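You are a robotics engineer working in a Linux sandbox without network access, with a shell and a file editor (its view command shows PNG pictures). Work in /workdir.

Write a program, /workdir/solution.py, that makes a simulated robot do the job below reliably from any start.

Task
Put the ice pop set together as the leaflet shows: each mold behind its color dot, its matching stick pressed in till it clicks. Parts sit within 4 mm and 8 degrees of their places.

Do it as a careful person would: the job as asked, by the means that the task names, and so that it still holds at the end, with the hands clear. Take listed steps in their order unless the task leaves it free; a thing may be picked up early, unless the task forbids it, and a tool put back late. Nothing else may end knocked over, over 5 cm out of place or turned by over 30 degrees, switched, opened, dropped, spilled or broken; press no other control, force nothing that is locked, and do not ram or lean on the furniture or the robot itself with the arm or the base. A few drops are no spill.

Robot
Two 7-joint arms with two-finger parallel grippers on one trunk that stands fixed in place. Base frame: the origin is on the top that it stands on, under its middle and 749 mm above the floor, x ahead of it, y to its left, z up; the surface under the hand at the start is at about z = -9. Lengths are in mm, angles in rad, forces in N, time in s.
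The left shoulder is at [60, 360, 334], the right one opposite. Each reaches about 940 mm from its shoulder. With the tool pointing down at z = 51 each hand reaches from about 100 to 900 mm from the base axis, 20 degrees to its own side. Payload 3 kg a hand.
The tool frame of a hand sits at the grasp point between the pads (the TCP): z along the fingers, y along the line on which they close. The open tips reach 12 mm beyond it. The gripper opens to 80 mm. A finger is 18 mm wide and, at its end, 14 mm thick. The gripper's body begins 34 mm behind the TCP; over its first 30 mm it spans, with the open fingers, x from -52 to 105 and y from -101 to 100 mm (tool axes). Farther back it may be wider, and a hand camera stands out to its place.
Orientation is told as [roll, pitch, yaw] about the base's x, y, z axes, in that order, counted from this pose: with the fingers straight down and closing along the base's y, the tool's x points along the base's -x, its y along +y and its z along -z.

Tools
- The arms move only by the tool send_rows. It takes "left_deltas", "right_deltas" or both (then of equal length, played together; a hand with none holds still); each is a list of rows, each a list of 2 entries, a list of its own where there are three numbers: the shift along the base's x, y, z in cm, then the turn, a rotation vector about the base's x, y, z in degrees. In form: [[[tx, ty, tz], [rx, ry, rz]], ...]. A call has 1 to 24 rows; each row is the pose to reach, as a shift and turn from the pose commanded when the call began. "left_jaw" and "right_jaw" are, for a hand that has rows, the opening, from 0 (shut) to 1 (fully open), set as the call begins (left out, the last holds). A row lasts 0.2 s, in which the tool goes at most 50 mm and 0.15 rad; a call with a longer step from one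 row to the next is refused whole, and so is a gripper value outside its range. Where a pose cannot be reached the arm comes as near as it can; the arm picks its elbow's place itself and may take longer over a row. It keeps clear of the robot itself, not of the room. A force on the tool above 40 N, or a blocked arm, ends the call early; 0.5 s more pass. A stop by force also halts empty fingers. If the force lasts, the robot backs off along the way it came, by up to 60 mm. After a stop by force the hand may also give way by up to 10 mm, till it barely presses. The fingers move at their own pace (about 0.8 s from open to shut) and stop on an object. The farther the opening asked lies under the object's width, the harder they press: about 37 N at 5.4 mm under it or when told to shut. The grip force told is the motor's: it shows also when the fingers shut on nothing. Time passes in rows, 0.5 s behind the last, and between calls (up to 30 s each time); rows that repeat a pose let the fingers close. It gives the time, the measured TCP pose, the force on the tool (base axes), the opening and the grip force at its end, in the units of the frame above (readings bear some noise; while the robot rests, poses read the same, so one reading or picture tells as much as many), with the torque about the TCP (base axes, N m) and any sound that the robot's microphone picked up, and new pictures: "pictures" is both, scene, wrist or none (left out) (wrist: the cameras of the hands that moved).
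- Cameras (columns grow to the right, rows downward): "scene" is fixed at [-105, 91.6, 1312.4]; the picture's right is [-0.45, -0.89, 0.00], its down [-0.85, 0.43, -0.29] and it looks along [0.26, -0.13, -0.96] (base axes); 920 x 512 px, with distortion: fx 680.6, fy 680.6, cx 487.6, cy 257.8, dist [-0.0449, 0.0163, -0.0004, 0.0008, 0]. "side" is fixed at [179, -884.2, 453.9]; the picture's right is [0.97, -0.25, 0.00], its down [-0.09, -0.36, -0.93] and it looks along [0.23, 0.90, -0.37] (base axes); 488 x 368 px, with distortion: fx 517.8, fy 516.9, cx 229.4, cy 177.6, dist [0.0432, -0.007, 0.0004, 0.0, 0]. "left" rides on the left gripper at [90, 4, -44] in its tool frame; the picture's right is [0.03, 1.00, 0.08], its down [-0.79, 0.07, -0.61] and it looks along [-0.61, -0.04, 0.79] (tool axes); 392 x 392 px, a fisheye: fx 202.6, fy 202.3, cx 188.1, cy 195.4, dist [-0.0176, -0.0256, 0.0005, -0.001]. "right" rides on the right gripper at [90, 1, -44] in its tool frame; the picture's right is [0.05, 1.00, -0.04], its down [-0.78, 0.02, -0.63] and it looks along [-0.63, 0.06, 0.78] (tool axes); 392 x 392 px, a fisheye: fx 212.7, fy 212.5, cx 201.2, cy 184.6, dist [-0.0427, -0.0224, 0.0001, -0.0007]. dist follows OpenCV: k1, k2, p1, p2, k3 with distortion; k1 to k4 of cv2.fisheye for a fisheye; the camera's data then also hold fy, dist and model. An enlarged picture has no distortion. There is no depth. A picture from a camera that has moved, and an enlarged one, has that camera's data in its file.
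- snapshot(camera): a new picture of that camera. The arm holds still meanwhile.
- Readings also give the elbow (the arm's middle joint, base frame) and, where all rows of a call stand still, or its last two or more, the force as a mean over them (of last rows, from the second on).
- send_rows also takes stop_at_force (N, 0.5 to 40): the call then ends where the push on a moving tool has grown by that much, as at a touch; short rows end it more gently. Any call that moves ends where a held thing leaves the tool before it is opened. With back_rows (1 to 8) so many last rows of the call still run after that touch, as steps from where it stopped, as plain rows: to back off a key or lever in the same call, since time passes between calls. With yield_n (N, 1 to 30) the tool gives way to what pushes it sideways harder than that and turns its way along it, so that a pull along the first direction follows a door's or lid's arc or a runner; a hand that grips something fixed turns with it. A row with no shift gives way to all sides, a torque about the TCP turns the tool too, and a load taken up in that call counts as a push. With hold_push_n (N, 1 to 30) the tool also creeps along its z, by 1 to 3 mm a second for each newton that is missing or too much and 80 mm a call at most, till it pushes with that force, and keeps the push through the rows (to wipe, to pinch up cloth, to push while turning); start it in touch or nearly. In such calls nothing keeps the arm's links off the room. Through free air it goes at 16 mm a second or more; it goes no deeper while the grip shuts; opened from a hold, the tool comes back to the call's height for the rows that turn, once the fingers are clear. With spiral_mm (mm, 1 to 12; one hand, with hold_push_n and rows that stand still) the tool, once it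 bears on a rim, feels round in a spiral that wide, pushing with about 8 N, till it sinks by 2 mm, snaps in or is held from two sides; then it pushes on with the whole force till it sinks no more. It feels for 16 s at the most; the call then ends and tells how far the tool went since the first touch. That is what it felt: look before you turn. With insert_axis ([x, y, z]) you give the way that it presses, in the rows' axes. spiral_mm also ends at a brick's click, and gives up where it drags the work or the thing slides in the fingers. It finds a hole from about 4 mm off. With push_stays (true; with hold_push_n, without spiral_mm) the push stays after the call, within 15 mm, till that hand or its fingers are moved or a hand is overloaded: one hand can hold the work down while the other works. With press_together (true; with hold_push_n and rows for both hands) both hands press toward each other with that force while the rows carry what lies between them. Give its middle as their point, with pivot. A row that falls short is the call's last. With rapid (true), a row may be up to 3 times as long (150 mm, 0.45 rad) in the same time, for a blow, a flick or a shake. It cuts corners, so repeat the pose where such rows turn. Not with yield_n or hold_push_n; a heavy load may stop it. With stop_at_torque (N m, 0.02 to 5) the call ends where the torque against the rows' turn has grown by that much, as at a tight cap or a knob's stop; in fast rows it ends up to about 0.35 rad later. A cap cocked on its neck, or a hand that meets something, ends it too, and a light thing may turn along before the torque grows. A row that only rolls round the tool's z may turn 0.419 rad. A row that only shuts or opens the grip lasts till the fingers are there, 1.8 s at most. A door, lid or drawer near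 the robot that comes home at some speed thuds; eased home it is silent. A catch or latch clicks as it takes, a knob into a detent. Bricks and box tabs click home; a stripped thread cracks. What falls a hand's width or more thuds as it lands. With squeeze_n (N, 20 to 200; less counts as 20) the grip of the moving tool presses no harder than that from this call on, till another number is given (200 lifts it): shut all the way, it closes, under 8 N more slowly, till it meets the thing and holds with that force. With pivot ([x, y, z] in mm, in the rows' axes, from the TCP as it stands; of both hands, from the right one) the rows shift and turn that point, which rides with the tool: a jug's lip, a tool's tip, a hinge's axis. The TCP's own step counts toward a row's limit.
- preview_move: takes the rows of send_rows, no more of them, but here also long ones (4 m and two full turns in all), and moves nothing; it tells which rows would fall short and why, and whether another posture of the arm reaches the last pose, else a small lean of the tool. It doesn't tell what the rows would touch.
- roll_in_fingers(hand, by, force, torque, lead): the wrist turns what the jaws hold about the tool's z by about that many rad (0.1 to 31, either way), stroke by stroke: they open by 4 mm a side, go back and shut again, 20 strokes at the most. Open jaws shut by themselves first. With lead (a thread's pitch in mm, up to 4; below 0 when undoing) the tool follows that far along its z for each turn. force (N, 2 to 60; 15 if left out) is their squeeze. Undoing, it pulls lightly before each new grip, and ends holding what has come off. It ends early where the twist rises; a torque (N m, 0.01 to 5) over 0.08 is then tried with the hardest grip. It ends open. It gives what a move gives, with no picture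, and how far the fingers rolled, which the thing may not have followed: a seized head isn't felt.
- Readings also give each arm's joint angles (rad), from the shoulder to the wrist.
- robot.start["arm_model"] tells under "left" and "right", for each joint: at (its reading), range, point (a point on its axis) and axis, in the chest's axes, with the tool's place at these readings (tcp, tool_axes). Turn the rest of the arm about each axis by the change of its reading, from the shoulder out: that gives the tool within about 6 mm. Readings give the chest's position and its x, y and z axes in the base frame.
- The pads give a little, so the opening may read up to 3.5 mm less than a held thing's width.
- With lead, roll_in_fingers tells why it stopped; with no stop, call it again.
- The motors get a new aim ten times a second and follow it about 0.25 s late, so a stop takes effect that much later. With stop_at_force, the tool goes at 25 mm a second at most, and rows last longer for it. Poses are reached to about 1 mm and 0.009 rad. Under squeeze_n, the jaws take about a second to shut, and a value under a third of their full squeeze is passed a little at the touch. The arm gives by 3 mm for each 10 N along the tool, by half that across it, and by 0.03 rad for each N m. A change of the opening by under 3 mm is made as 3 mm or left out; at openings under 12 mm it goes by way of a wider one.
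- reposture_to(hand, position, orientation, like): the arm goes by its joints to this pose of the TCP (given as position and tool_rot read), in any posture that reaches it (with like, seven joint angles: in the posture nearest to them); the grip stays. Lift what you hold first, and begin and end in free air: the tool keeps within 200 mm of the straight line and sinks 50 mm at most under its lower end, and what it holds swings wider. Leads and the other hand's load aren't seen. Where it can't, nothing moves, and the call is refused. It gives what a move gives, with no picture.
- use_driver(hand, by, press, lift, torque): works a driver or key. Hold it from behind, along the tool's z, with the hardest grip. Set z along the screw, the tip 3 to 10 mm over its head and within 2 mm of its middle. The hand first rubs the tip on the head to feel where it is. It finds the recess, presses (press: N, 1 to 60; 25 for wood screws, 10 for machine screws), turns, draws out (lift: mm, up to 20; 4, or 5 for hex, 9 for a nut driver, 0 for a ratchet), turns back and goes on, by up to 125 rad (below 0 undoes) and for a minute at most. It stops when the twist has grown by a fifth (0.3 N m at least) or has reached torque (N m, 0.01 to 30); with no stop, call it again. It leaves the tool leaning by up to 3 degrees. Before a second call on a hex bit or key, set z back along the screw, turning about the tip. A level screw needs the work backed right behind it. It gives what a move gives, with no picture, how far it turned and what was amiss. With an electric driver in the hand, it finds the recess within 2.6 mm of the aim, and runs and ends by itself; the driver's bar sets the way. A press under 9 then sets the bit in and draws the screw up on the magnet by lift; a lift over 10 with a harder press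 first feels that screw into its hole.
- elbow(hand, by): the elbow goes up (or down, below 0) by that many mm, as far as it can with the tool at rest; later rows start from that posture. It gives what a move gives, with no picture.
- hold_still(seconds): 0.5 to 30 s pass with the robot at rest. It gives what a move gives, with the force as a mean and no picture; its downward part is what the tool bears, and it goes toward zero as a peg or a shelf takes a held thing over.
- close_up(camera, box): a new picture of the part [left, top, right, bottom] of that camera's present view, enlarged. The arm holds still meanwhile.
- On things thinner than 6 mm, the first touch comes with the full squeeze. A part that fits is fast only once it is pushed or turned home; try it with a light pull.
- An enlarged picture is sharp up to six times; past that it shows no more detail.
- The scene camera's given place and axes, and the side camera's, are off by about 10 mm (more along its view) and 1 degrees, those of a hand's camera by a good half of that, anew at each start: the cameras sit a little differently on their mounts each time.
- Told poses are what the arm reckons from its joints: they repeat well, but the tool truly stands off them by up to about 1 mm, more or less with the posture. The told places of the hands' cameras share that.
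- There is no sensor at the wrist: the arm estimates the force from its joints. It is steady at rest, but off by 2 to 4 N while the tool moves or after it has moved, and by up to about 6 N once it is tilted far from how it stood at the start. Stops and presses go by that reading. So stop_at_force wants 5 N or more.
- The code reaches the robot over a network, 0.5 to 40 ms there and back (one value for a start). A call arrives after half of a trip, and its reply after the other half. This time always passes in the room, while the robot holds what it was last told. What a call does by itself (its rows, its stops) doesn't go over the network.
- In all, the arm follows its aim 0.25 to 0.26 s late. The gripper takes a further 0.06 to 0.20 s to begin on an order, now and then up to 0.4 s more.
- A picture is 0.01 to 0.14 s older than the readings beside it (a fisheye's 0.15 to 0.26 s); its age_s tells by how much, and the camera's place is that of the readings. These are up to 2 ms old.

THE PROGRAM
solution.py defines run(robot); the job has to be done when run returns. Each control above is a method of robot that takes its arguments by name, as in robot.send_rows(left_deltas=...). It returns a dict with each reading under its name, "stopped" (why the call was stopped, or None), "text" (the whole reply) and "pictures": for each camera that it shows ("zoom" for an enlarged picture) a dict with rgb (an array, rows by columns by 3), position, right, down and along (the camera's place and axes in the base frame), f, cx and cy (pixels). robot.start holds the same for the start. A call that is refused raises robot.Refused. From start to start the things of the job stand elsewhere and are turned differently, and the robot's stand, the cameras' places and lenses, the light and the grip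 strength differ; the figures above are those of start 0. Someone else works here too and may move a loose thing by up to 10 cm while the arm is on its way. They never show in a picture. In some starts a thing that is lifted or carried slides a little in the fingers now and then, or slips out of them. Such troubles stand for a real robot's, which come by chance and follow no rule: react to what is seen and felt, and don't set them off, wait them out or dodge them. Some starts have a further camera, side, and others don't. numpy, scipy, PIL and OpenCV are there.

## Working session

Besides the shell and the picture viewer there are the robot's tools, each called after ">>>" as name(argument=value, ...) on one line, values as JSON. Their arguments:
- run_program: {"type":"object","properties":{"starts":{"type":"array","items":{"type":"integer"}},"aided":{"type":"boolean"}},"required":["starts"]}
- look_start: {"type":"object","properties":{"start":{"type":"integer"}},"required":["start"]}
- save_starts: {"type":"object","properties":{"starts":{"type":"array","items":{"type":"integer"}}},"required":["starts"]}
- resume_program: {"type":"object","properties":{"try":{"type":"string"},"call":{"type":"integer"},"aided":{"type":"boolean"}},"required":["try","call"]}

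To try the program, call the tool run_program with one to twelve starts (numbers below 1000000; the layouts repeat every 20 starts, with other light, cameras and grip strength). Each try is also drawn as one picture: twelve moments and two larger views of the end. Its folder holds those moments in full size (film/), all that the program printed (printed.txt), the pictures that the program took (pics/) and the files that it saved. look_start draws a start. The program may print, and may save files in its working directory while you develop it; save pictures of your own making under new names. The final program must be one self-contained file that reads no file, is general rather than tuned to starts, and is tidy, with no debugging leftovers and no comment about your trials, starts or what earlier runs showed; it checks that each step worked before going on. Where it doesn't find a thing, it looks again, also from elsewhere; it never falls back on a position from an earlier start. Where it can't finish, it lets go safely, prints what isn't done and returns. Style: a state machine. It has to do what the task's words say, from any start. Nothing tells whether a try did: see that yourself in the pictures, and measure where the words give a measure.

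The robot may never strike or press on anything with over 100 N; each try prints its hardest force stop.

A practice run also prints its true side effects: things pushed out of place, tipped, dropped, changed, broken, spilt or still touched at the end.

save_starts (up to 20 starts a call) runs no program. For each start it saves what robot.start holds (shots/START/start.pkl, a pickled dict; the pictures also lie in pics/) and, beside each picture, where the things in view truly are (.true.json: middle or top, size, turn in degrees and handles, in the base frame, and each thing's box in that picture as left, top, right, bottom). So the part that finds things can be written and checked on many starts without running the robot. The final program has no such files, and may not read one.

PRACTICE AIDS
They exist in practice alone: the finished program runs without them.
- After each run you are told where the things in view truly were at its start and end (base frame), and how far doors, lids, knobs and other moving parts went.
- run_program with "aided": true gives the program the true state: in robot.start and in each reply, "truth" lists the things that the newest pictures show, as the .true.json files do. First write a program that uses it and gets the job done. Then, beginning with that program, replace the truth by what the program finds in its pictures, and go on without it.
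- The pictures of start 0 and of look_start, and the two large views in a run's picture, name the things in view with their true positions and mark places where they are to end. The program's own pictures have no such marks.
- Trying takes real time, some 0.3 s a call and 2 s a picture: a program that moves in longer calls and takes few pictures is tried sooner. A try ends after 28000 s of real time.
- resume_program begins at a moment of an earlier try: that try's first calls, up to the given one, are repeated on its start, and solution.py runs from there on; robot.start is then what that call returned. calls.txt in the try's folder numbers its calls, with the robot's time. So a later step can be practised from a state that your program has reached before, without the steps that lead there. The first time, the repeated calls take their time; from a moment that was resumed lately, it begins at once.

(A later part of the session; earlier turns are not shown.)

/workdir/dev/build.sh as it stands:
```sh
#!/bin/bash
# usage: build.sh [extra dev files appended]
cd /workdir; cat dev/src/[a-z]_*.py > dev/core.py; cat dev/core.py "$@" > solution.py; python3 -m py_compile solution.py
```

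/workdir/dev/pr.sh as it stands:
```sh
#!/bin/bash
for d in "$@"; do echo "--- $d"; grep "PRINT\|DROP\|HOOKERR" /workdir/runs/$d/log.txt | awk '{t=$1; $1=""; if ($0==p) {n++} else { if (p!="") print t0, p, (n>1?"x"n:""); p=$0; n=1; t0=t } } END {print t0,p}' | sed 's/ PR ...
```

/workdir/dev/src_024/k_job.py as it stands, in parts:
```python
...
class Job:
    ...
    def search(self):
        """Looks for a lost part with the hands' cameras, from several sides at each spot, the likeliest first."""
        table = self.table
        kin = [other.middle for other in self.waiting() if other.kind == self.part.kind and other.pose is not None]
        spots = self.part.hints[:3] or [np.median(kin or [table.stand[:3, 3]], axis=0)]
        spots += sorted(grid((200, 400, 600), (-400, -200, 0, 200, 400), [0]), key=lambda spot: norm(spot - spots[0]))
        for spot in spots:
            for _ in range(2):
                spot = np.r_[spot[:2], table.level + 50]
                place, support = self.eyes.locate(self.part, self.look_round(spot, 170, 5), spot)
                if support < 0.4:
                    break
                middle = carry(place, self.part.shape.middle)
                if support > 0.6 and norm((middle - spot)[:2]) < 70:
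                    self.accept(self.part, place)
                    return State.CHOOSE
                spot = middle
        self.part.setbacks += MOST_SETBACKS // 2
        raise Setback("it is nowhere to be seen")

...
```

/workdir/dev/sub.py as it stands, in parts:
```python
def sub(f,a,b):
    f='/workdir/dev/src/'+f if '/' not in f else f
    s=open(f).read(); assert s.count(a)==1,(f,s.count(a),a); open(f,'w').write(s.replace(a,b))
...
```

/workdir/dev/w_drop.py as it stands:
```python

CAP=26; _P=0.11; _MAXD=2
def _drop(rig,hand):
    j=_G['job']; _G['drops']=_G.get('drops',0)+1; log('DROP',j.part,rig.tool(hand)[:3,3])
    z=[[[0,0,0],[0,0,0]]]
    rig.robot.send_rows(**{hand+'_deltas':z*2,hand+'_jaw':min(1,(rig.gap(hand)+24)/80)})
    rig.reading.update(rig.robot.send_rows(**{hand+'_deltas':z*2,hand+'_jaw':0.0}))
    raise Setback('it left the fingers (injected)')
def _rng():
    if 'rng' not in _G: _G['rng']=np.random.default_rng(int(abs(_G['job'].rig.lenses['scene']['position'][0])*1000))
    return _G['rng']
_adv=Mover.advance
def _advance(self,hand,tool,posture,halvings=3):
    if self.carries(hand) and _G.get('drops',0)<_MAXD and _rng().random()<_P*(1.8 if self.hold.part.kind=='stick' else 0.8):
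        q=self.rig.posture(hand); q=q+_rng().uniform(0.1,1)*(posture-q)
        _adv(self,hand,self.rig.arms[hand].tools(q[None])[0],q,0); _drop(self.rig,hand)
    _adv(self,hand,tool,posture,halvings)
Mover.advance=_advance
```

```bash
cd /workdir && dev/pr.sh 025_start8{0,1,2,3,4,5,6,7}; grep -A45 "DROP red mold" runs/025_start83/log.txt | grep -v "refit .* stick" | cut -c1-170
```

```text
--- 025_start80
108.2  DROP yellow mold [357.6 190.6 117.2] 
112.1  yellow mold, hand_over: it left the fingers (injected) 
226.0  DROP yellow mold [255.3 -81.7 202.2] 
230.0  yellow mold, carry: it left the fingers (injected) 
567.5  red mold, set_in: it met something on its way in 
1230.0  All molds are in the stand and all sticks have clicked.
--- 025_start81
155.4  DROP yellow mold [396.1 405.2 122.6] 
158.3  yellow mold, hand_over: it left the fingers (injected) 
241.5  DROP yellow mold [414.2 233.3 157. ] 
244.1  yellow mold, hand_over: it left the fingers (injected) 
551.2  red mold, approach: it isn't where it was 
1463.5  All molds are in the stand and all sticks have clicked.
--- 025_start82
163.7  DROP orange mold [333.9 47.1 201.4] 
167.3  orange mold, hand_over: it left the fingers (injected) 
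994.5  All molds are in the stand and all sticks have clicked.
--- 025_start83
145.0  DROP red mold [251.3 -33.1 208.1] 
147.8  red mold, carry: it left the fingers (injected) 
247.9  DROP yellow mold [442.4 212.5 131.5] 
250.9  yellow mold, hand_over: it left the fingers (injected) 
997.7  red mold, search: it is nowhere to be seen x2
2188.6  Not done: red mold, red stick.
--- 025_start84
115.7  DROP yellow mold [345.3 -3.4 215.3] 
119.5  yellow mold, carry: it left the fingers (injected) 
458.6  DROP blue mold [381.4 143.4 166.1] 
463.1  blue mold, hand_over: it left the fingers (injected) 
1273.0  All molds are in the stand and all sticks have clicked.
--- 025_start85
430.3  DROP green mold [376.8 87.7 201.3] 
434.4  green mold, hand_over: it left the fingers (injected) 
1101.5  All molds are in the stand and all sticks have clicked.
--- 025_start86
171.6  DROP orange mold [320.1 94. 161.7] 
176.0  orange mold, hand_over: it left the fingers (injected) 
516.5  DROP green mold [280.7 -48.7 208.1] 
520.1  green mold, carry: it left the fingers (injected) 
1142.0  All molds are in the stand and all sticks have clicked.
--- 025_start87
567.3  DROP blue mold [279.1 -19.7 210.1] 
570.0  blue mold, carry: it left the fingers (injected) 
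1255.5  All molds are in the stand and all sticks have clicked.
 145.0 DROP red mold [251.3 -33.1 208.1]
 147.8 PRINT red mold, carry: it left the fingers (injected)
 147.8 == RECOVER red mold call 81
 148.7     send left [251.9 -32.8 208.3] off [ 0.7 -0.1 -0.1] gap 0.0 F [ 0.7  1.1 -0.2]   
 149.7 == SURVEY red mold call 83
 154.4   stand 22 True [] [ 270.7 -104.7   44.3] 2.2 ('TRUE', [271.0, -104.0], 2.0)
 154.4   refit yellow mold [23, 24] [0.74] [0.3 0.1] ERR [-0.1  1.  -0.7] tilt 86/86
 154.4   refit orange mold [23, 24] [0.89] [1.9 0.3] ERR [-0.6  0.5 -0.8] tilt 86/86
 154.4   refit purple mold [23, 24] [0.97] [0.9 0.3] ERR [-0.9  0.9 -0.6] tilt 86/86
 154.4   refit blue mold [23, 24] [0.88] [0.  0.1] ERR [ 0.1  0.3 -0.7] tilt 86/86
 154.4   refit green mold [23, 24] [0.74] [0.3 0.1] ERR [ 0.2  0.8 -0.7] tilt 86/86
 154.4   spot red mold [23] 0.98 0.94 [148.9  24.1   9.3] ERR [-1.1  0.1  3.3] tilt 86/86
 154.4   spot red mold [24] 0.98 0.95 [149.   24.2   9.3] ERR [-1.   0.2  3.3] tilt 86/86
 154.4   spot red mold [23] 0.98 0.94 [148.9  24.1   9.3] ERR [-1.1  0.1  3.3] tilt 86/86
 154.4   spot red mold [24] 0.98 0.95 [149.   24.2   9.3] ERR [-1.   0.2  3.3] tilt 86/86
 154.4 == CHOOSE red mold call 89
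 154.4 == SEARCH red mold call 89
 195.9   locate red mold [25, 26, 27, 28, 29] 0.9 0.89 [149.7  23.7   6.4] ERR [-0.3 -0.3  0.4] tilt 84/86
 195.9 == CHOOSE red mold call 111
 195.9 == INSPECT None call 111
 220.4   stand 30 True [0.99] [ 270.7 -104.3   44.3] 2.2 ('TRUE', [271.0, -104.0], 2.0)
 220.4 == CHOOSE None call 127
 220.4   plan yellow mold cost 8.1 left z -26 w 45 open 58 tilt 4 lift 110 [-0.3  0.2  0.8  2.5  2.7 -0.5 -2. ]
 220.4   plan orange mold cost 9.8 left z -26 w 45 open 58 tilt 4 lift 110 [ 1.  -0.2 -0.   2.9 -0.2  0.4  1.3]
 220.4   plan red mold cost inf None None None
 220.4 == APPROACH yellow mold call 127
 220.4   plan yellow mold cost 8.1 left z -26 w 45 open 58 tilt 4 lift 110 [-0.3  0.2  0.8  2.5  2.7 -0.5 -2. ]
 232.0   refit purple mold [34] [0.81] [1.2 0.5] ERR [-0.1 -0.2 -0.6] tilt 86/86
 232.0   refit green mold [34] [0.78] [4.  1.6] ERR [ 2.4 -1.5 -0.7] tilt 86/86
 232.0   refit yellow mold [34] [0.87] [2.4 0.2] ERR [ 1.4 -0.6 -0.7] tilt 86/86
 232.0 == PICK yellow mold call 132
 232.0   plan yellow mold cost 7.9 left z -26 w 45 open 58 tilt 4 lift 110 [-0.3  0.2  0.8  2.5  2.7 -0.5 -2. ]
 237.6   refit yellow mold [35] [0.96] [0.5 0.1] ERR [ 0.9 -0.3 -0.6] tilt 86/86
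 242.5     send left [364.2 251.5  17.5] off [-0.3 -0.1 -0.2] gap 45.8 F [-0.8  0.8 -0.6]   
 243.6     send left [364.2 251.5  17.5] off [-0.3 -0.1 -0.2] gap 45.5 F [-0.8  1.  -0.2]   
 244.7     send left [364.5 251.7  43. ] off [-0.   0.1  0.3] gap 45.5 F [ 0.   1.  -1.7]   
 246.2     send left [364.2 251.5 127.7] off [-0.3 -0.1  0. ] gap 45.5 F [-0.4 -0.8  0.2]   
 246.2 == ROUTE yellow mold call 142
 246.2 == HAND_OVER yellow mold call 142
 247.9 DROP yellow mold [442.4 212.5 131.5]
```

View /workdir/runs/025_start83/film.png

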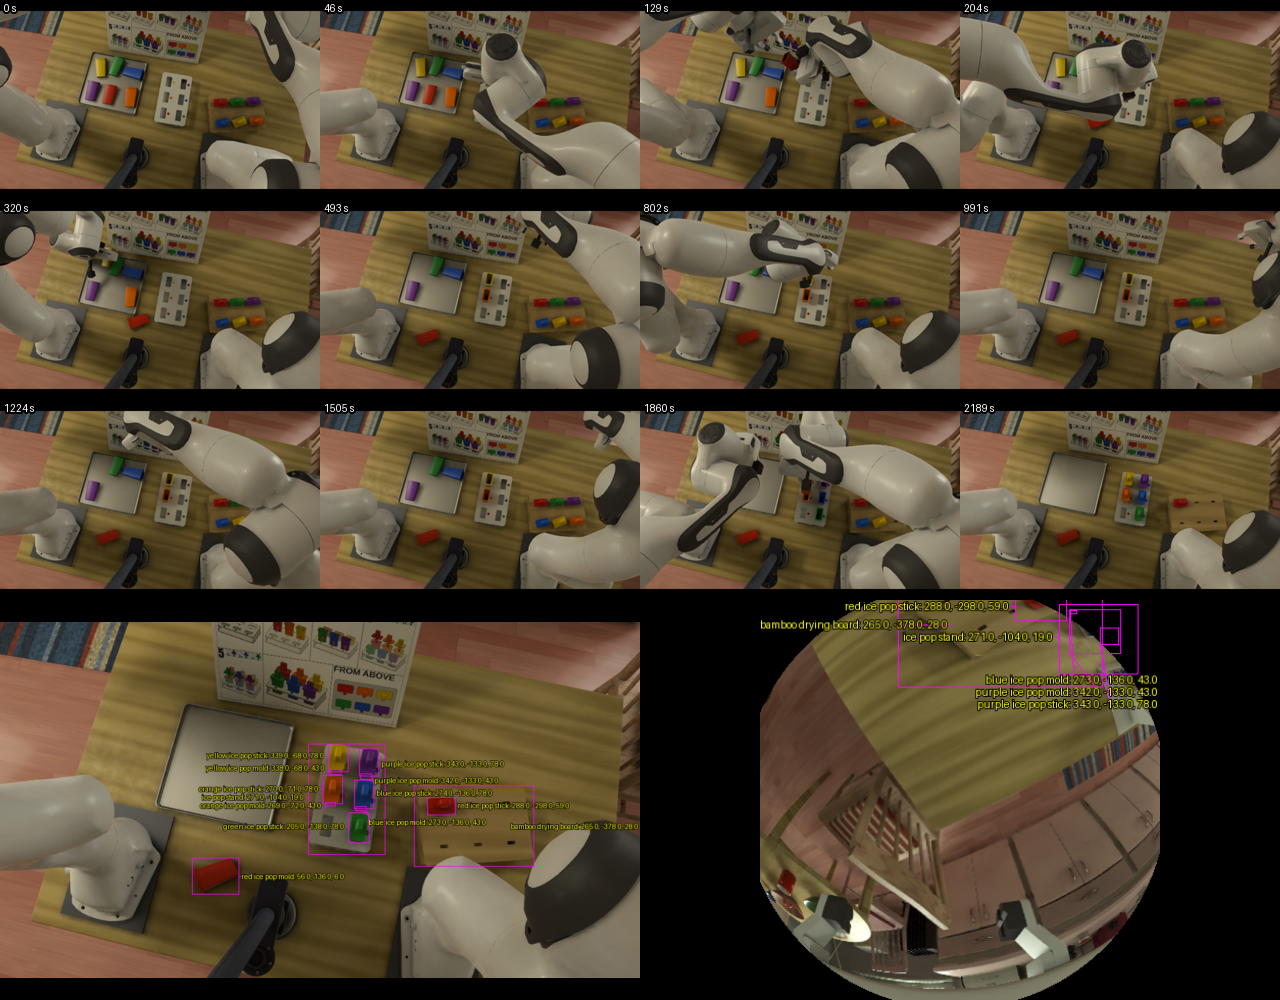

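```bash
cd /workdir && grep -n "red mold" runs/025_start83/log.txt | sed -n '22,75p' | cut -c1-190; ls runs/025_start83/s | sort -n | tr '\n' ' '; grep -B12 -A22 "567.5 PRINT" runs/025_start80/log.txt | grep -v "refit .* stick" | cut -c1-170
```

```text
96: 154.4   spot red mold [23] 0.98 0.94 [148.9  24.1   9.3] ERR [-1.1  0.1  3.3] tilt 86/86
97: 154.4   spot red mold [24] 0.98 0.95 [149.   24.2   9.3] ERR [-1.   0.2  3.3] tilt 86/86
98: 154.4 == CHOOSE red mold call 89
99: 154.4 == SEARCH red mold call 89
100: 195.9   locate red mold [25, 26, 27, 28, 29] 0.9 0.89 [149.7  23.7   6.4] ERR [-0.3 -0.3  0.4] tilt 84/86
101: 195.9 == CHOOSE red mold call 111
107: 220.4   plan red mold cost inf None None None
130: 259.5   refit red mold [38, 39] [0.97] [1.2 0.5] ERR [-0.9  0.7  0.4] tilt 84/86
153: 303.4   plan red mold cost inf None None None
184: 362.5   plan red mold cost inf None None None
187: 375.2   refit red mold [61] [0.9] [0.7 1.2] ERR [-0.4 -1.   0.4] tilt 84/86
215: 431.8   plan red mold cost inf None None None
216: 431.8 == MAKE_ROOM red mold call 282
217: 431.8   plan red mold cost 9.9 right z -36 w 44 open 57 tilt 21 lift 110 [ 1.2  0.4  0.1  2.1 -2.5 -0.5  1.8]
218: 431.8   drag red mold ('left', array([141.2,  19.4,  33.4]), array([ 44.8, 134.3,  33.4]), [-0.33, -0.09, -0.94])
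226: 468.5 == CHOOSE red mold call 292
227: 468.5 == SEARCH red mold call 292
228: 488.9   locate red mold [73] 0 0.0 None
229: 525.4   locate red mold [74, 75, 76, 77, 78] 0.85 0.85 [ 55.3 136.1   6.1] ERR [-0.7  0.1  0.1] tilt 87/86
230: 550.0   locate red mold [79] 0 0.0 None
231: 577.0   locate red mold [80, 81, 82, 83, 84] 0.96 0.96 [ 54.2 136.3   6. ] ERR [-1.8  0.3 -0. ] tilt 87/86
232: 591.3   locate red mold [85] 0 0.0 None
233: 617.2   locate red mold [86, 87, 88, 89, 90] 0.88 0.88 [ 55.  136.5   6. ] ERR [-1.   0.5 -0. ] tilt 87/86
234: 641.3   locate red mold [91] 0 0.0 None
235: 652.7   locate red mold [92, 93] 0 0.0 None
236: 680.9   locate red mold [94, 95, 96, 97, 98] 0.46 0.45 [606.7 286.6  43.7] ERR [550.7 150.6  37.7] tilt 118/86
237: 710.4   locate red mold [99, 100, 101, 102, 103] 0 0.0 None
238: 737.9   locate red mold [104, 105, 106, 107, 108] 0.1 0.07 [280.2 -67.1  80.2] ERR [ 224.2 -203.1   74.2] tilt 102/86
239: 760.9   locate red mold [109, 110, 111, 112, 113] 0.1 0.1 [ 275.8 -110.6   84.4] ERR [ 219.8 -246.6   78.4] tilt 51/86
240: 782.8   locate red mold [114, 115, 116, 117, 118] 0.39 0.39 [658.3 344.1  13.7] ERR [602.3 208.1   7.7] tilt 88/86
241: 810.0   locate red mold [119, 120, 121, 122, 123] 0.16 0.16 [ 528.7 -293.9   97.6] ERR [ 472.7 -429.9   91.6] tilt 115/86
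242: 839.4   locate red mold [124, 125, 126] 0 0.0 None
243: 851.3   locate red mold [127, 128] 0 0.0 None
244: 879.7   locate red mold [129, 130, 131] 0 0.0 None
245: 901.7   locate red mold [132, 133, 134, 135, 136] 0.37 0.37 [ 781.6  355.9 -130.9] ERR [ 725.6  219.9 -136.9] tilt 100/86
246: 924.2   locate red mold [137, 138, 139, 140, 141] 0.19 0.19 [ 502.  -503.1  152.7] ERR [ 446.  -639.1  146.7] tilt 33/86
247: 947.2   locate red mold [142, 143, 144, 145, 146] 0.58 0.58 [ 793.1  -18.2 -133.3] ERR [ 737.1 -154.2 -139.3] tilt 94/86
248: 975.9   locate red mold [147, 148, 149, 150, 151] 0.31 0.31 [ 920.8  215.6 -297.9] ERR [ 864.8   79.6 -303.9] tilt 91/86
249: 997.7   locate red mold [152, 153, 154, 155, 156] 0.33 0.33 [ 882.9    6.4 -303.9] ERR [ 826.9 -129.6 -309.9] tilt 95/86
250: 997.7 PRINT red mold, search: it is nowhere to be seen
251: 997.7 == RECOVER red mold call 649
252:1003.5 == SURVEY red mold call 651
263:1007.4   spot red mold [159] 1.0 0.91 [ 54.8 136.1   9.3] ERR [-1.2  0.1  3.3] tilt 86/86
264:1007.4   spot red mold [160] 0.99 0.65 [ 54.8 136.2   9.3] ERR [-1.2  0.2  3.3] tilt 86/86
265:1007.4   spot red mold [159] 1.0 0.91 [ 54.8 136.1   9.3] ERR [-1.2  0.1  3.3] tilt 86/86
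266:1007.4   spot red mold [160] 0.99 0.65 [ 54.8 136.2   9.3] ERR [-1.2  0.2  3.3] tilt 86/86
267:1007.4 == CHOOSE red mold call 656
268:1007.4 == SEARCH red mold call 656
269:1022.8   locate red mold [161] 0 0.0 None
270:1036.2   locate red mold [162] 0 0.0 None
271:1071.6   locate red mold [163, 164, 165, 166, 167] 0.84 0.84 [ 55.3 136.    6.1] ERR [-0.7  0.   0.1] tilt 87/86
272:1095.8   locate red mold [168] 0 0.0 None
273:1121.4   locate red mold [169, 170, 171, 172, 173] 0.93 0.93 [ 54.6 135.9   6.6] ERR [-1.4 -0.1  0.6] tilt 87/86
274:1134.0   locate red mold [174] 0 0.0 None
40_SURVEY.pkl 46_CHOOSE.pkl 81_RECOVER.pkl 83_SURVEY.pkl 89_CHOOSE.pkl 89_SEARCH.pkl 111_CHOOSE.pkl 127_CHOOSE.pkl 145_RECOVER.pkl 148_SURVEY.pkl 155_CHOOSE.pkl 155_SEARCH.pkl 171_CHOOSE.pkl 186_CHOOSE.pkl 232_CHOOSE.pkl 282_CHOOSE.pkl 282_MAKE_ROOM.pkl 292_CHOOSE.pkl 292_SEARCH.pkl 649_RECOVER.pkl 651_SURVEY.pkl 656_CHOOSE.pkl 656_SEARCH.pkl 999_RECOVER.pkl 1001_SURVEY.pkl 1006_CHOOSE.pkl 1054_CHOOSE.pkl 1102_CHOOSE.pkl 1153_CHOOSE.pkl 1210_CHOOSE.pkl 1264_CHOOSE.pkl 1320_CHOOSE.pkl 1374_CHOOSE.pkl 1430_CHOOSE.pkl  547.8     send right [341.3  -7.6 239.2] off [-0.3  0.4  0.2] gap 29.0 F [1.7 1.  0.6]   
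 550.9   hold right [88, 89] [0.96] [-0.4 -0.2 -0.2] [-0.2 -0.2 -0.4] ERR [-0.3 -0.1 -0.5] tilt 50/50
 550.9 == ROUTE red mold call 374
 550.9 == CARRY red mold call 374
 561.0   watch True [  15.3  284.2 -172.7]
 561.9   stand 90 True [1.0] [310.7 -38.   40.2] -167.4 ('TRUE', [311.0, -37.0], -168.0)
 561.9 == SET_IN red mold call 382
 561.9   hold right [92, 93] [0.97] [-0.7 -0.2 -0.8] [-0.1 -0.5 -0.2] ERR [ 0.  -0.2  0.2] tilt 0/0
 563.3     send right [381.8 -53.7 181.2] off [-0.1  0.   0.3] gap 29.0 F [-0.3  0.5  0.8]   
 565.8     send right [381.8 -53.7 130.7] off [-0.1  0.  -0.3] gap 28.8 F [0.7 0.4 0.1]   
 567.5     send right [382.4 -53.3 114.3] off [ 0.5  0.4 39.3] gap 29.0 F [ 0.7 -0.2  0.3] NOT REACHED stopped in row 5 (right hand): the force on the tool changed by as 
 567.5   hold right [94, 95] [0.93] [-0.4 -0.3 -0.6] [-1.5 -0.6 -0. ] ERR [ 0.1 -1.   0.1] tilt 1/2
 567.5 PRINT red mold, set_in: it met something on its way in
 567.5 == RECOVER red mold call 389
 569.4     send right [381.7 -53.9 114.6] off [-0.7 -0.6  0.3] gap 29.0 F [0.7 0.1 0.1]   
 571.2     send right [381.4 -53.9 201.5] off [-0.3  0.  -0. ] gap 29.0 F [-0.3  1.   0.9]   
 571.2 == SURVEY red mold call 392
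 576.1   stand 97 True [] [310.5 -37.4  40.2] -167.5 ('TRUE', [311.0, -37.0], -168.0)
 576.1   refit purple mold [98, 99] [0.8] [1.3 1.8] ERR [-1.2  1.1 -0.5] tilt 86/86
 576.1   refit blue mold [98, 99] [0.94] [1.7 0.5] ERR [ 0.7  0.4 -0.6] tilt 86/86
 576.1   refit green mold [98, 99] [0.75] [0.3 1. ] ERR [-0.3 -0.4 -0.4] tilt 86/86
 576.1 == ROUTE red mold call 398
 576.1 == CARRY red mold call 398
 584.6   watch True [  13.6  279.4 -179.6]
 585.5   stand 100 True [1.0] [310.9 -37.6  40.2] -167.5 ('TRUE', [311.0, -37.0], -168.0)
 585.5 == SET_IN red mold call 404
 585.5   hold right [102, 103] [0.96] [-0.7  0.   0.2] [-3.9 -0.4  0.7] ERR [ 0.9 -0.5  0.1] tilt 2/3
 587.5     send right [381.9 -53.6 182. ] off [-0.2  0.1  0.1] gap 28.8 F [ 1.6 -0.1 -0.2]   
 590.0     send right [382.2 -53.6 132. ] off [0.1 0.1 0.1] gap 28.8 F [-1.1 -0.6  0.5]   
```

```bash
cd /workdir/dev && python3 - <<'E'
from sub import *
sub('k_job.py','''                if support > 0.6 and norm((middle - spot)[:2]) < 70:
''','''                if support > (0.6 if norm((middle - spot)[:2]) < 70 else 0.8):
''')
E
cat resume.sh; ./resume.sh 025_start83 292_SEARCH; tail -c 300 ../solution.py | head -c 100; sed -n '290,294p' ../runs/025_start83/calls.txt | cut -c1-150
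```

```text
#!/bin/bash
# usage: resume.sh RUN CALL_STATE [extras]  -> builds solution.py that resumes there
cd /workdir; r=$1; c=$2; shift; shift
echo "RESUME='$(base64 -w0 runs/$r/s/$c.pkl)'" > dev/w_res.py; dev/build.sh dev/w_log.py "$@" dev/w_res.py
Ez4YBAAAAAAAAAAAAAAAAAAAAAAAAAAAAAgEtAAAAAAAAASEB+gDXe383rvxf2PU1brt8/bM62pCMSYL+fuM9yWL1+QBdCpfJUrt290 460.0 s send_rows
291 466.4 s send_rows
292 468.5 s send_rows
293 470.3 s reposture_to
294 472.2 s reposture_to
```

>>> resume_program(try="025_start83", call=292, aided=true)

```text
start 83: the program ran to its end; ended at 1388 s after 595 calls; force stops 0; side effects: none; picture: runs/026_start83/film.png
truly, at the start (base frame, mm): ice pop stand middle [271.0, -104.0, 19.0], turned 2.0 degrees; red ice pop mold middle [236.0, 178.0, 10.0], turned 90.0 degrees; orange ice pop mold middle [245.0, 83.0, 10.0], turned 98.0 degrees; yellow ice pop mold middle [348.0, 247.0, 10.0], turned 106.0 degrees; green ice pop mold middle [368.0, 180.0, 10.0], turned 81.0 degrees; blue ice pop mold middle [355.0, 99.0, 10.0], turned -4.0 degrees; purple ice pop mold middle [235.0, 258.0, 10.0], turned 90.0 degrees; red ice pop stick middle [288.0, -298.0, 59.0], turned -75.0 degrees; orange ice pop stick middle [244.0, -457.0, 59.0], turned 105.0 degrees; yellow ice pop stick middle [225.0, -389.0, 59.0], turned -59.0 degrees; green ice pop stick middle [306.0, -367.0, 59.0], turned 105.0 degrees; blue ice pop stick middle [207.0, -320.0, 59.0], turned 115.0 degrees; purple ice pop stick middle [324.0, -436.0, 59.0], turned -75.0 degrees; leaflet middle [552.0, 33.0, 127.0], turned -88.0 degrees; bamboo drying board middle [266.0, -378.0, 28.0], turned -75.0 degrees
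truly, at the end (base frame, mm): ice pop stand middle [271.0, -104.0, 19.0], turned 2.0 degrees; red ice pop mold middle [200.0, -75.0, 43.0], turned 2.0 degrees; orange ice pop mold middle [269.0, -72.0, 43.0], turned 2.0 degrees; yellow ice pop mold middle [338.0, -68.0, 43.0], turned 2.0 degrees; green ice pop mold middle [203.0, -140.0, 43.0], turned -178.0 degrees; blue ice pop mold middle [272.0, -137.0, 43.0], turned 2.0 degrees; purple ice pop mold middle [342.0, -134.0, 43.0], turned 1.0 degrees; red ice pop stick middle [201.0, -75.0, 78.0], turned 2.0 degrees; orange ice pop stick middle [270.0, -72.0, 78.0], turned -177.0 degrees; yellow ice pop stick middle [339.0, -68.0, 78.0], turned 1.0 degrees; green ice pop stick middle [204.0, -140.0, 78.0], turned -178.0 degrees; blue ice pop stick middle [273.0, -137.0, 78.0], turned 2.0 degrees; purple ice pop stick middle [342.0, -134.0, 78.0], turned 1.0 degrees; bamboo drying board middle [266.0, -378.0, 28.0], turned -75.0 degrees
0 setbacks; All molds are in the stand and all sticks have clicked.
```

```bash
cd /workdir && sed "s/(1.8 if self.hold.part.kind=='stick' else 0.8)/(2.2 if self.hold.part.kind=='stick' else 0.0)/" dev/w_drop.py > dev/w_drops.py && dev/build.sh dev/w_log.py dev/w_drops.py
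```

```text
(no output)
```

>>> run_program(starts=[88,89,90,91,92,93,94,95], aided=true)

```text
start 88: the program ran to its end; ended at 1211 s after 860 calls; force stops 0; side effects: none; picture: runs/027_start88/film.png
truly, at the start (base frame, mm): ice pop stand middle [326.0, 2.0, 19.0], turned 179.0 degrees; red ice pop mold middle [312.0, 272.0, 10.0], turned 86.0 degrees; orange ice pop mold middle [422.0, 332.0, 10.0], turned 112.0 degrees; yellow ice pop mold middle [428.0, 195.0, 10.0], turned -90.0 degrees; green ice pop mold middle [307.0, 175.0, 10.0], turned 89.0 degrees; blue ice pop mold middle [427.0, 263.0, 10.0], turned 101.0 degrees; purple ice pop mold middle [318.0, 350.0, 10.0], turned 86.0 degrees; red ice pop stick middle [240.0, -336.0, 60.0], turned -120.0 degrees; orange ice pop stick middle [360.0, -219.0, 60.0], turned 59.0 degrees; yellow ice pop stick middle [259.0, -266.0, 60.0], turned -105.0 degrees; green ice pop stick middle [278.0, -197.0, 60.0], turned 89.0 degrees; blue ice pop stick middle [341.0, -289.0, 60.0], turned -102.0 degrees; purple ice pop stick middle [322.0, -359.0, 60.0], turned 80.0 degrees; leaflet middle [593.0, -47.0, 127.0], turned -93.0 degrees; mold tray middle [370.0, 268.0, 1.0], turned -94.0 degrees; bamboo drying board middle [300.0, -278.0, 28.0], turned -105.0 degrees
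truly, at the end (base frame, mm): ice pop stand middle [326.0, 3.0, 19.0], turned 179.0 degrees; red ice pop mold middle [395.0, -32.0, 44.0], turned 179.0 degrees; orange ice pop mold middle [324.0, -30.0, 44.0], turned -1.0 degrees; yellow ice pop mold middle [254.0, -28.0, 44.0], turned -2.0 degrees; green ice pop mold middle [397.0, 35.0, 44.0], turned -1.0 degrees; blue ice pop mold middle [326.0, 35.0, 44.0], turned -1.0 degrees; purple ice pop mold middle [256.0, 37.0, 44.0], turned 179.0 degrees; red ice pop stick middle [395.0, -32.0, 79.0], turned 178.0 degrees; orange ice pop stick middle [325.0, -30.0, 79.0], turned -1.0 degrees; yellow ice pop stick middle [255.0, -28.0, 79.0], turned 178.0 degrees; green ice pop stick middle [397.0, 35.0, 79.0], turned 0.0 degrees; blue ice pop stick middle [326.0, 35.0, 79.0], turned -2.0 degrees; purple ice pop stick middle [256.0, 37.0, 79.0], turned 179.0 degrees
2 setbacks; All molds are in the stand and all sticks have clicked.

start 89: the program ran to its end; ended at 1421 s after 1002 calls; force stops 0; side effects: none; picture: runs/027_start89/film.png
truly, at the start (base frame, mm): ice pop stand middle [216.0, -36.0, 19.0], turned -157.0 degrees; red ice pop mold middle [236.0, 244.0, 10.0], turned 86.0 degrees; orange ice pop mold middle [230.0, 168.0, 10.0], turned 59.0 degrees; yellow ice pop mold middle [357.0, 145.0, 10.0], turned -103.0 degrees; green ice pop mold middle [348.0, 320.0, 10.0], turned 86.0 degrees; blue ice pop mold middle [351.0, 255.0, 10.0], turned 83.0 degrees; purple ice pop mold middle [241.0, 320.0, 10.0], turned 86.0 degrees; red ice pop stick middle [289.0, -311.0, 58.0], turned 78.0 degrees; orange ice pop stick middle [206.0, -312.0, 58.0], turned 95.0 degrees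; yellow ice pop stick middle [288.0, -241.0, 58.0], turned 91.0 degrees; green ice pop stick middle [207.0, -382.0, 58.0], turned -89.0 degrees; blue ice pop stick middle [290.0, -381.0, 58.0], turned -89.0 degrees; purple ice pop stick middle [205.0, -243.0, 58.0], turned -89.0 degrees; leaflet middle [511.0, -101.0, 127.0], turned -97.0 degrees; bamboo drying board middle [247.0, -312.0, 27.0], turned -89.0 degrees; mold tray middle [292.0, 239.0, 1.0], turned -94.0 degrees
truly, at the end (base frame, mm): ice pop stand middle [216.0, -35.0, 19.0], turned -157.0 degrees; red ice pop mold middle [292.0, -38.0, 43.0], turned -157.0 degrees; orange ice pop mold middle [228.0, -64.0, 43.0], turned 23.0 degrees; yellow ice pop mold middle [166.0, -90.0, 43.0], turned 23.0 degrees; green ice pop mold middle [266.0, 22.0, 43.0], turned -157.0 degrees; blue ice pop mold middle [203.0, -6.0, 43.0], turned 23.0 degrees; purple ice pop mold middle [140.0, -33.0, 43.0], turned 23.0 degrees; red ice pop stick middle [292.0, -38.0, 77.0], turned 23.0 degrees; orange ice pop stick middle [228.0, -64.0, 77.0], turned 23.0 degrees; yellow ice pop stick middle [167.0, -90.0, 77.0], turned 24.0 degrees; green ice pop stick middle [267.0, 22.0, 77.0], turned 23.0 degrees; blue ice pop stick middle [203.0, -6.0, 77.0], turned 22.0 degrees; purple ice pop stick middle [140.0, -33.0, 77.0], turned -157.0 degrees
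5 setbacks; All molds are in the stand and all sticks have clicked.

start 90: the program ran to its end; ended at 992 s after 738 calls; force stops 0; side effects: none; picture: runs/027_start90/film.png
truly, at the start (base frame, mm): ice pop stand middle [380.0, -5.0, 17.0], turned 168.0 degrees; red ice pop mold middle [351.0, 283.0, 8.0], turned 76.0 degrees; orange ice pop mold middle [503.0, 320.0, 8.0], turned 58.0 degrees; yellow ice pop mold middle [446.0, 184.0, 8.0], turned -109.0 degrees; green ice pop mold middle [460.0, 259.0, 8.0], turned 61.0 degrees; blue ice pop mold middle [326.0, 215.0, 8.0], turned -105.0 degrees; purple ice pop mold middle [371.0, 365.0, 8.0], turned 76.0 degrees; red ice pop stick middle [229.0, -318.0, 58.0], turned -93.0 degrees; orange ice pop stick middle [342.0, -191.0, 58.0], turned -85.0 degrees; yellow ice pop stick middle [314.0, -335.0, 58.0], turned 64.0 degrees; green ice pop stick middle [328.0, -263.0, 58.0], turned -106.0 degrees; blue ice pop stick middle [243.0, -246.0, 58.0], turned 79.0 degrees; purple ice pop stick middle [257.0, -174.0, 58.0], turned -101.0 degrees; leaflet middle [614.0, -24.0, 124.0], turned -103.0 degrees; bamboo drying board middle [285.0, -255.0, 26.0], turned -101.0 degrees; mold tray middle [412.0, 268.0, -2.0], turned -104.0 degrees
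truly, at the end (base frame, mm): ice pop stand middle [380.0, -5.0, 17.0], turned 168.0 degrees; red ice pop mold middle [444.0, -52.0, 42.0], turned -12.0 degrees; orange ice pop mold middle [373.0, -37.0, 42.0], turned -12.0 degrees; yellow ice pop mold middle [303.0, -23.0, 42.0], turned -12.0 degrees; green ice pop mold middle [457.0, 14.0, 42.0], turned -11.0 degrees; blue ice pop mold middle [388.0, 28.0, 42.0], turned -11.0 degrees; purple ice pop mold middle [317.0, 43.0, 42.0], turned 168.0 degrees; red ice pop stick middle [445.0, -52.0, 78.0], turned -11.0 degrees; orange ice pop stick middle [374.0, -37.0, 78.0], turned -11.0 degrees; yellow ice pop stick middle [303.0, -23.0, 78.0], turned 168.0 degrees; green ice pop stick middle [458.0, 14.0, 78.0], turned 169.0 degrees; blue ice pop stick middle [388.0, 28.0, 78.0], turned -11.0 degrees; purple ice pop stick middle [316.0, 43.0, 78.0], turned -12.0 degrees
1 setbacks; All molds are in the stand and all sticks have clicked.

start 91: the program ran to its end; ended at 951 s after 683 calls; force stops 0; side effects: none; picture: runs/027_start91/film.png
truly, at the start (base frame, mm): ice pop stand middle [362.0, -120.0, 14.0], turned 6.0 degrees; red ice pop mold middle [264.0, 196.0, 6.0], turned 96.0 degrees; orange ice pop mold middle [380.0, 116.0, 6.0], turned 94.0 degrees; yellow ice pop mold middle [382.0, 200.0, 6.0], turned -83.0 degrees; green ice pop mold middle [278.0, 101.0, 6.0], turned 130.0 degrees; blue ice pop mold middle [400.0, 280.0, 6.0], turned -132.0 degrees; purple ice pop mold middle [255.0, 282.0, 6.0], turned 96.0 degrees; red ice pop stick middle [323.0, -296.0, 52.0], turned 111.0 degrees; orange ice pop stick middle [357.0, -426.0, 52.0], turned 112.0 degrees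; yellow ice pop stick middle [400.0, -276.0, 52.0], turned 105.0 degrees; green ice pop stick middle [433.0, -407.0, 52.0], turned -81.0 degrees; blue ice pop stick middle [417.0, -341.0, 52.0], turned -90.0 degrees; purple ice pop stick middle [340.0, -361.0, 52.0], turned 110.0 degrees; leaflet middle [613.0, -26.0, 123.0], turned -87.0 degrees; mold tray middle [328.0, 203.0, -3.0], turned -84.0 degrees; bamboo drying board middle [378.0, -351.0, 22.0], turned -75.0 degrees
truly, at the end (base frame, mm): ice pop stand middle [362.0, -120.0, 14.0], turned 6.0 degrees; red ice pop mold middle [293.0, -96.0, 37.0], turned -173.0 degrees; orange ice pop mold middle [359.0, -88.0, 37.0], turned 6.0 degrees; yellow ice pop mold middle [424.0, -81.0, 37.0], turned 6.0 degrees; green ice pop mold middle [301.0, -157.0, 37.0], turned -172.0 degrees; blue ice pop mold middle [365.0, -149.0, 37.0], turned 6.0 degrees; purple ice pop mold middle [430.0, -143.0, 37.0], turned 6.0 degrees; red ice pop stick middle [294.0, -96.0, 70.0], turned -173.0 degrees; orange ice pop stick middle [360.0, -88.0, 70.0], turned -174.0 degrees; yellow ice pop stick middle [425.0, -81.0, 70.0], turned -174.0 degrees; green ice pop stick middle [301.0, -157.0, 70.0], turned 8.0 degrees; blue ice pop stick middle [365.0, -149.0, 70.0], turned 6.0 degrees; purple ice pop stick middle [431.0, -143.0, 70.0], turned -174.0 degrees; bamboo drying board middle [378.0, -351.0, 22.0], turned -75.0 degrees
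0 setbacks; All molds are in the stand and all sticks have clicked.

start 92: the program ran to its end; ended at 1178 s after 879 calls; force stops 0; side effects: none; picture: runs/027_start92/film.png
truly, at the start (base frame, mm): ice pop stand middle [361.0, -81.0, 21.0], turned -75.0 degrees; red ice pop mold middle [249.0, 171.0, 12.0], turned 98.0 degrees; orange ice pop mold middle [359.0, 187.0, 12.0], turned 82.0 degrees; yellow ice pop mold middle [350.0, 256.0, 12.0], turned -92.0 degrees; green ice pop mold middle [245.0, 94.0, 12.0], turned 96.0 degrees; blue ice pop mold middle [370.0, 105.0, 12.0], turned -74.0 degrees; purple ice pop mold middle [238.0, 250.0, 12.0], turned 98.0 degrees; red ice pop stick middle [387.0, -281.0, 62.0], turned -88.0 degrees; orange ice pop stick middle [407.0, -351.0, 62.0], turned 106.0 degrees; yellow ice pop stick middle [427.0, -421.0, 62.0], turned 96.0 degrees; green ice pop stick middle [325.0, -375.0, 62.0], turned 88.0 degrees; blue ice pop stick middle [345.0, -445.0, 62.0], turned -84.0 degrees; purple ice pop stick middle [304.0, -305.0, 62.0], turned 106.0 degrees; bamboo drying board middle [366.0, -363.0, 30.0], turned -74.0 degrees; leaflet middle [593.0, -93.0, 128.0], turned -81.0 degrees
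truly, at the end (base frame, mm): ice pop stand middle [361.0, -81.0, 21.0], turned -75.0 degrees; red ice pop mold middle [375.0, -4.0, 46.0], turned 105.0 degrees; orange ice pop mold middle [394.0, -72.0, 46.0], turned 104.0 degrees; yellow ice pop mold middle [411.0, -141.0, 46.0], turned 105.0 degrees; green ice pop mold middle [311.0, -21.0, 46.0], turned 105.0 degrees; blue ice pop mold middle [329.0, -90.0, 46.0], turned 105.0 degrees; purple ice pop mold middle [346.0, -157.0, 46.0], turned 105.0 degrees; red ice pop stick middle [375.0, -3.0, 81.0], turned -75.0 degrees; orange ice pop stick middle [393.0, -72.0, 81.0], turned 104.0 degrees; yellow ice pop stick middle [411.0, -141.0, 81.0], turned 105.0 degrees; green ice pop stick middle [311.0, -21.0, 81.0], turned 105.0 degrees; blue ice pop stick middle [329.0, -91.0, 81.0], turned 105.0 degrees; purple ice pop stick middle [346.0, -157.0, 81.0], turned 104.0 degrees; bamboo drying board middle [365.0, -363.0, 30.0], turned -74.0 degrees
2 setbacks; All molds are in the stand and all sticks have clicked.

start 93: the program ran to its end; ended at 1233 s after 916 calls; force stops 0; side effects: none; picture: runs/027_start93/film.png
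truly, at the start (base frame, mm): ice pop stand middle [316.0, -154.0, 23.0], turned 35.0 degrees; red ice pop mold middle [256.0, 158.0, 14.0], turned 100.0 degrees; orange ice pop mold middle [394.0, 180.0, 14.0], turned 7.0 degrees; yellow ice pop mold middle [287.0, 74.0, 14.0], turned -8.0 degrees; green ice pop mold middle [361.0, 276.0, 14.0], turned 105.0 degrees; blue ice pop mold middle [391.0, 86.0, 14.0], turned -79.0 degrees; purple ice pop mold middle [241.0, 245.0, 14.0], turned 100.0 degrees; red ice pop stick middle [462.0, -437.0, 64.0], turned 98.0 degrees; orange ice pop stick middle [443.0, -292.0, 64.0], turned 98.0 degrees; yellow ice pop stick middle [357.0, -303.0, 64.0], turned -75.0 degrees; green ice pop stick middle [377.0, -448.0, 64.0], turned 98.0 degrees; blue ice pop stick middle [367.0, -376.0, 64.0], turned 98.0 degrees; purple ice pop stick middle [452.0, -364.0, 64.0], turned 98.0 degrees; leaflet middle [624.0, -62.0, 130.0], turned -82.0 degrees; bamboo drying board middle [410.0, -370.0, 32.0], turned -82.0 degrees; mold tray middle [320.0, 169.0, 4.0], turned -80.0 degrees
truly, at the end (base frame, mm): ice pop stand middle [316.0, -154.0, 23.0], turned 35.0 degrees; red ice pop mold middle [239.0, -168.0, 48.0], turned 35.0 degrees; orange ice pop mold middle [297.0, -125.0, 48.0], turned 35.0 degrees; yellow ice pop mold middle [356.0, -85.0, 48.0], turned 35.0 degrees; green ice pop mold middle [277.0, -222.0, 48.0], turned 35.0 degrees; blue ice pop mold middle [335.0, -181.0, 48.0], turned 35.0 degrees; purple ice pop mold middle [394.0, -139.0, 48.0], turned 35.0 degrees; red ice pop stick middle [239.0, -167.0, 84.0], turned -145.0 degrees; orange ice pop stick middle [297.0, -125.0, 84.0], turned 36.0 degrees; yellow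 ice pop stick middle [356.0, -85.0, 84.0], turned -144.0 degrees; green ice pop stick middle [277.0, -222.0, 84.0], turned -144.0 degrees; blue ice pop stick middle [335.0, -180.0, 84.0], turned -145.0 degrees; purple ice pop stick middle [394.0, -139.0, 84.0], turned -145.0 degrees; bamboo drying board middle [410.0, -370.0, 32.0], turned -82.0 degrees
2 setbacks; All molds are in the stand and all sticks have clicked.

start 94: the program ran to its end; ended at 1097 s after 778 calls; force stops 0; side effects: none; picture: runs/027_start94/film.png
truly, at the start (base frame, mm): ice pop stand middle [297.0, 25.0, 14.0], turned 13.0 degrees; red ice pop mold middle [258.0, 305.0, 6.0], turned 98.0 degrees; orange ice pop mold middle [364.0, 399.0, 6.0], turned -82.0 degrees; yellow ice pop mold middle [366.0, 303.0, 6.0], turned 94.0 degrees; green ice pop mold middle [386.0, 233.0, 6.0], turned -84.0 degrees; blue ice pop mold middle [283.0, 227.0, 6.0], turned 95.0 degrees; purple ice pop mold middle [247.0, 383.0, 6.0], turned 98.0 degrees; red ice pop stick middle [324.0, -174.0, 51.0], turned 99.0 degrees; orange ice pop stick middle [411.0, -226.0, 51.0], turned -81.0 degrees; yellow ice pop stick middle [400.0, -161.0, 51.0], turned -91.0 degrees; green ice pop stick middle [346.0, -304.0, 51.0], turned -81.0 degrees; blue ice pop stick middle [422.0, -291.0, 51.0], turned -81.0 degrees; purple ice pop stick middle [335.0, -239.0, 51.0], turned -68.0 degrees; leaflet middle [609.0, 31.0, 123.0], turned -79.0 degrees; bamboo drying board middle [373.0, -232.0, 21.0], turned -81.0 degrees; mold tray middle [316.0, 313.0, -2.0], turned -82.0 degrees
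truly, at the end (base frame, mm): ice pop stand middle [298.0, 25.0, 14.0], turned 13.0 degrees; red ice pop mold middle [229.0, 40.0, 36.0], turned 13.0 degrees; orange ice pop mold middle [291.0, 53.0, 36.0], turned 13.0 degrees; yellow ice pop mold middle [353.0, 69.0, 36.0], turned 13.0 degrees; green ice pop mold middle [241.0, -20.0, 36.0], turned 13.0 degrees; blue ice pop mold middle [304.0, -5.0, 36.0], turned -166.0 degrees; purple ice pop mold middle [367.0, 9.0, 36.0], turned 13.0 degrees; red ice pop stick middle [229.0, 40.0, 68.0], turned -168.0 degrees; orange ice pop stick middle [292.0, 53.0, 68.0], turned 13.0 degrees; yellow ice pop stick middle [353.0, 69.0, 68.0], turned 14.0 degrees; green ice pop stick middle [242.0, -20.0, 68.0], turned -167.0 degrees; blue ice pop stick middle [305.0, -4.0, 68.0], turned 14.0 degrees; purple ice pop stick middle [368.0, 9.0, 68.0], turned 13.0 degrees
1 setbacks; All molds are in the stand and all sticks have clicked.

start 95: the program ran to its end; ended at 969 s after 667 calls; force stops 0; side effects: none; picture: runs/027_start95/film.png
truly, at the start (base frame, mm): ice pop stand middle [278.0, -99.0, 18.0], turned 151.0 degrees; red ice pop mold middle [285.0, 210.0, 10.0], turned 87.0 degrees; orange ice pop mold middle [300.0, 113.0, 10.0], turned 173.0 degrees; yellow ice pop mold middle [420.0, 98.0, 10.0], turned -92.0 degrees; green ice pop mold middle [433.0, 188.0, 10.0], turned -93.0 degrees; blue ice pop mold middle [427.0, 282.0, 10.0], turned 1.0 degrees; purple ice pop mold middle [290.0, 294.0, 10.0], turned 87.0 degrees; red ice pop stick middle [352.0, -340.0, 54.0], turned 81.0 degrees; orange ice pop stick middle [277.0, -328.0, 54.0], turned 77.0 degrees; yellow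 ice pop stick middle [287.0, -263.0, 54.0], turned 81.0 degrees; green ice pop stick middle [362.0, -275.0, 54.0], turned 80.0 degrees; blue ice pop stick middle [266.0, -392.0, 54.0], turned 81.0 degrees; purple ice pop stick middle [342.0, -404.0, 54.0], turned 81.0 degrees; leaflet middle [602.0, -75.0, 127.0], turned -93.0 degrees; bamboo drying board middle [314.0, -334.0, 25.0], turned -99.0 degrees; mold tray middle [348.0, 206.0, 2.0], turned -93.0 degrees
truly, at the end (base frame, mm): ice pop stand middle [278.0, -99.0, 18.0], turned 150.0 degrees; red ice pop mold middle [319.0, -156.0, 40.0], turned -30.0 degrees; orange ice pop mold middle [263.0, -125.0, 40.0], turned 149.0 degrees; yellow ice pop mold middle [207.0, -94.0, 40.0], turned 151.0 degrees; green ice pop mold middle [347.0, -105.0, 40.0], turned -31.0 degrees; blue ice pop mold middle [293.0, -73.0, 41.0], turned -30.0 degrees; purple ice pop mold middle [238.0, -42.0, 40.0], turned 151.0 degrees; red ice pop stick middle [319.0, -156.0, 71.0], turned -29.0 degrees; orange ice pop stick middle [263.0, -125.0, 72.0], turned -30.0 degrees; yellow ice pop stick middle [207.0, -94.0, 71.0], turned 151.0 degrees; green ice pop stick middle [347.0, -105.0, 71.0], turned 150.0 degrees; blue ice pop stick middle [266.0, -392.0, 54.0], turned 81.0 degrees; purple ice pop stick middle [303.0, -118.0, 63.0], turned 159.0 degrees; bamboo drying board middle [314.0, -334.0, 25.0], turned -99.0 degrees
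6 setbacks; Not done: blue mold, purple stick, blue stick.
```

```bash
cd /workdir; cat dev/pr.sh; dev/pr.sh 027_start95 | tail -120; ls runs | tail -30
```

```text
#!/bin/bash
for d in "$@"; do echo "--- $d"; grep "PRINT\|DROP\|HOOKERR" /workdir/runs/$d/log.txt | awk '{t=$1; $1=""; if ($0==p) {n++} else { if (p!="") print t0, p, (n>1?"x"n:""); p=$0; n=1; t0=t } } END {print t0,p}' | sed 's/ PRINT//' | cut -c1-110; done
--- 027_start95
793.4  DROP purple stick [ 314. -129.7 217.6] 
796.1  purple stick, carry: it left the fingers (injected) 
852.4  blue mold, inspect: the blue mold doesn't sit right 
859.0  blue mold, make_room: no hand can get at it x2
926.2  purple stick, make_room: no hand can get at it x2
969.4  Not done: blue mold, purple stick, blue stick.
023_start67
023_start68
023_start69
023_start70
023_start71
024_start72
024_start73
024_start74
024_start75
024_start76
024_start77
024_start78
024_start79
025_start80
025_start81
025_start82
025_start83
025_start84
025_start85
025_start86
025_start87
026_start83
027_start88
027_start89
027_start90
027_start91
027_start92
027_start93
027_start94
027_start95
```

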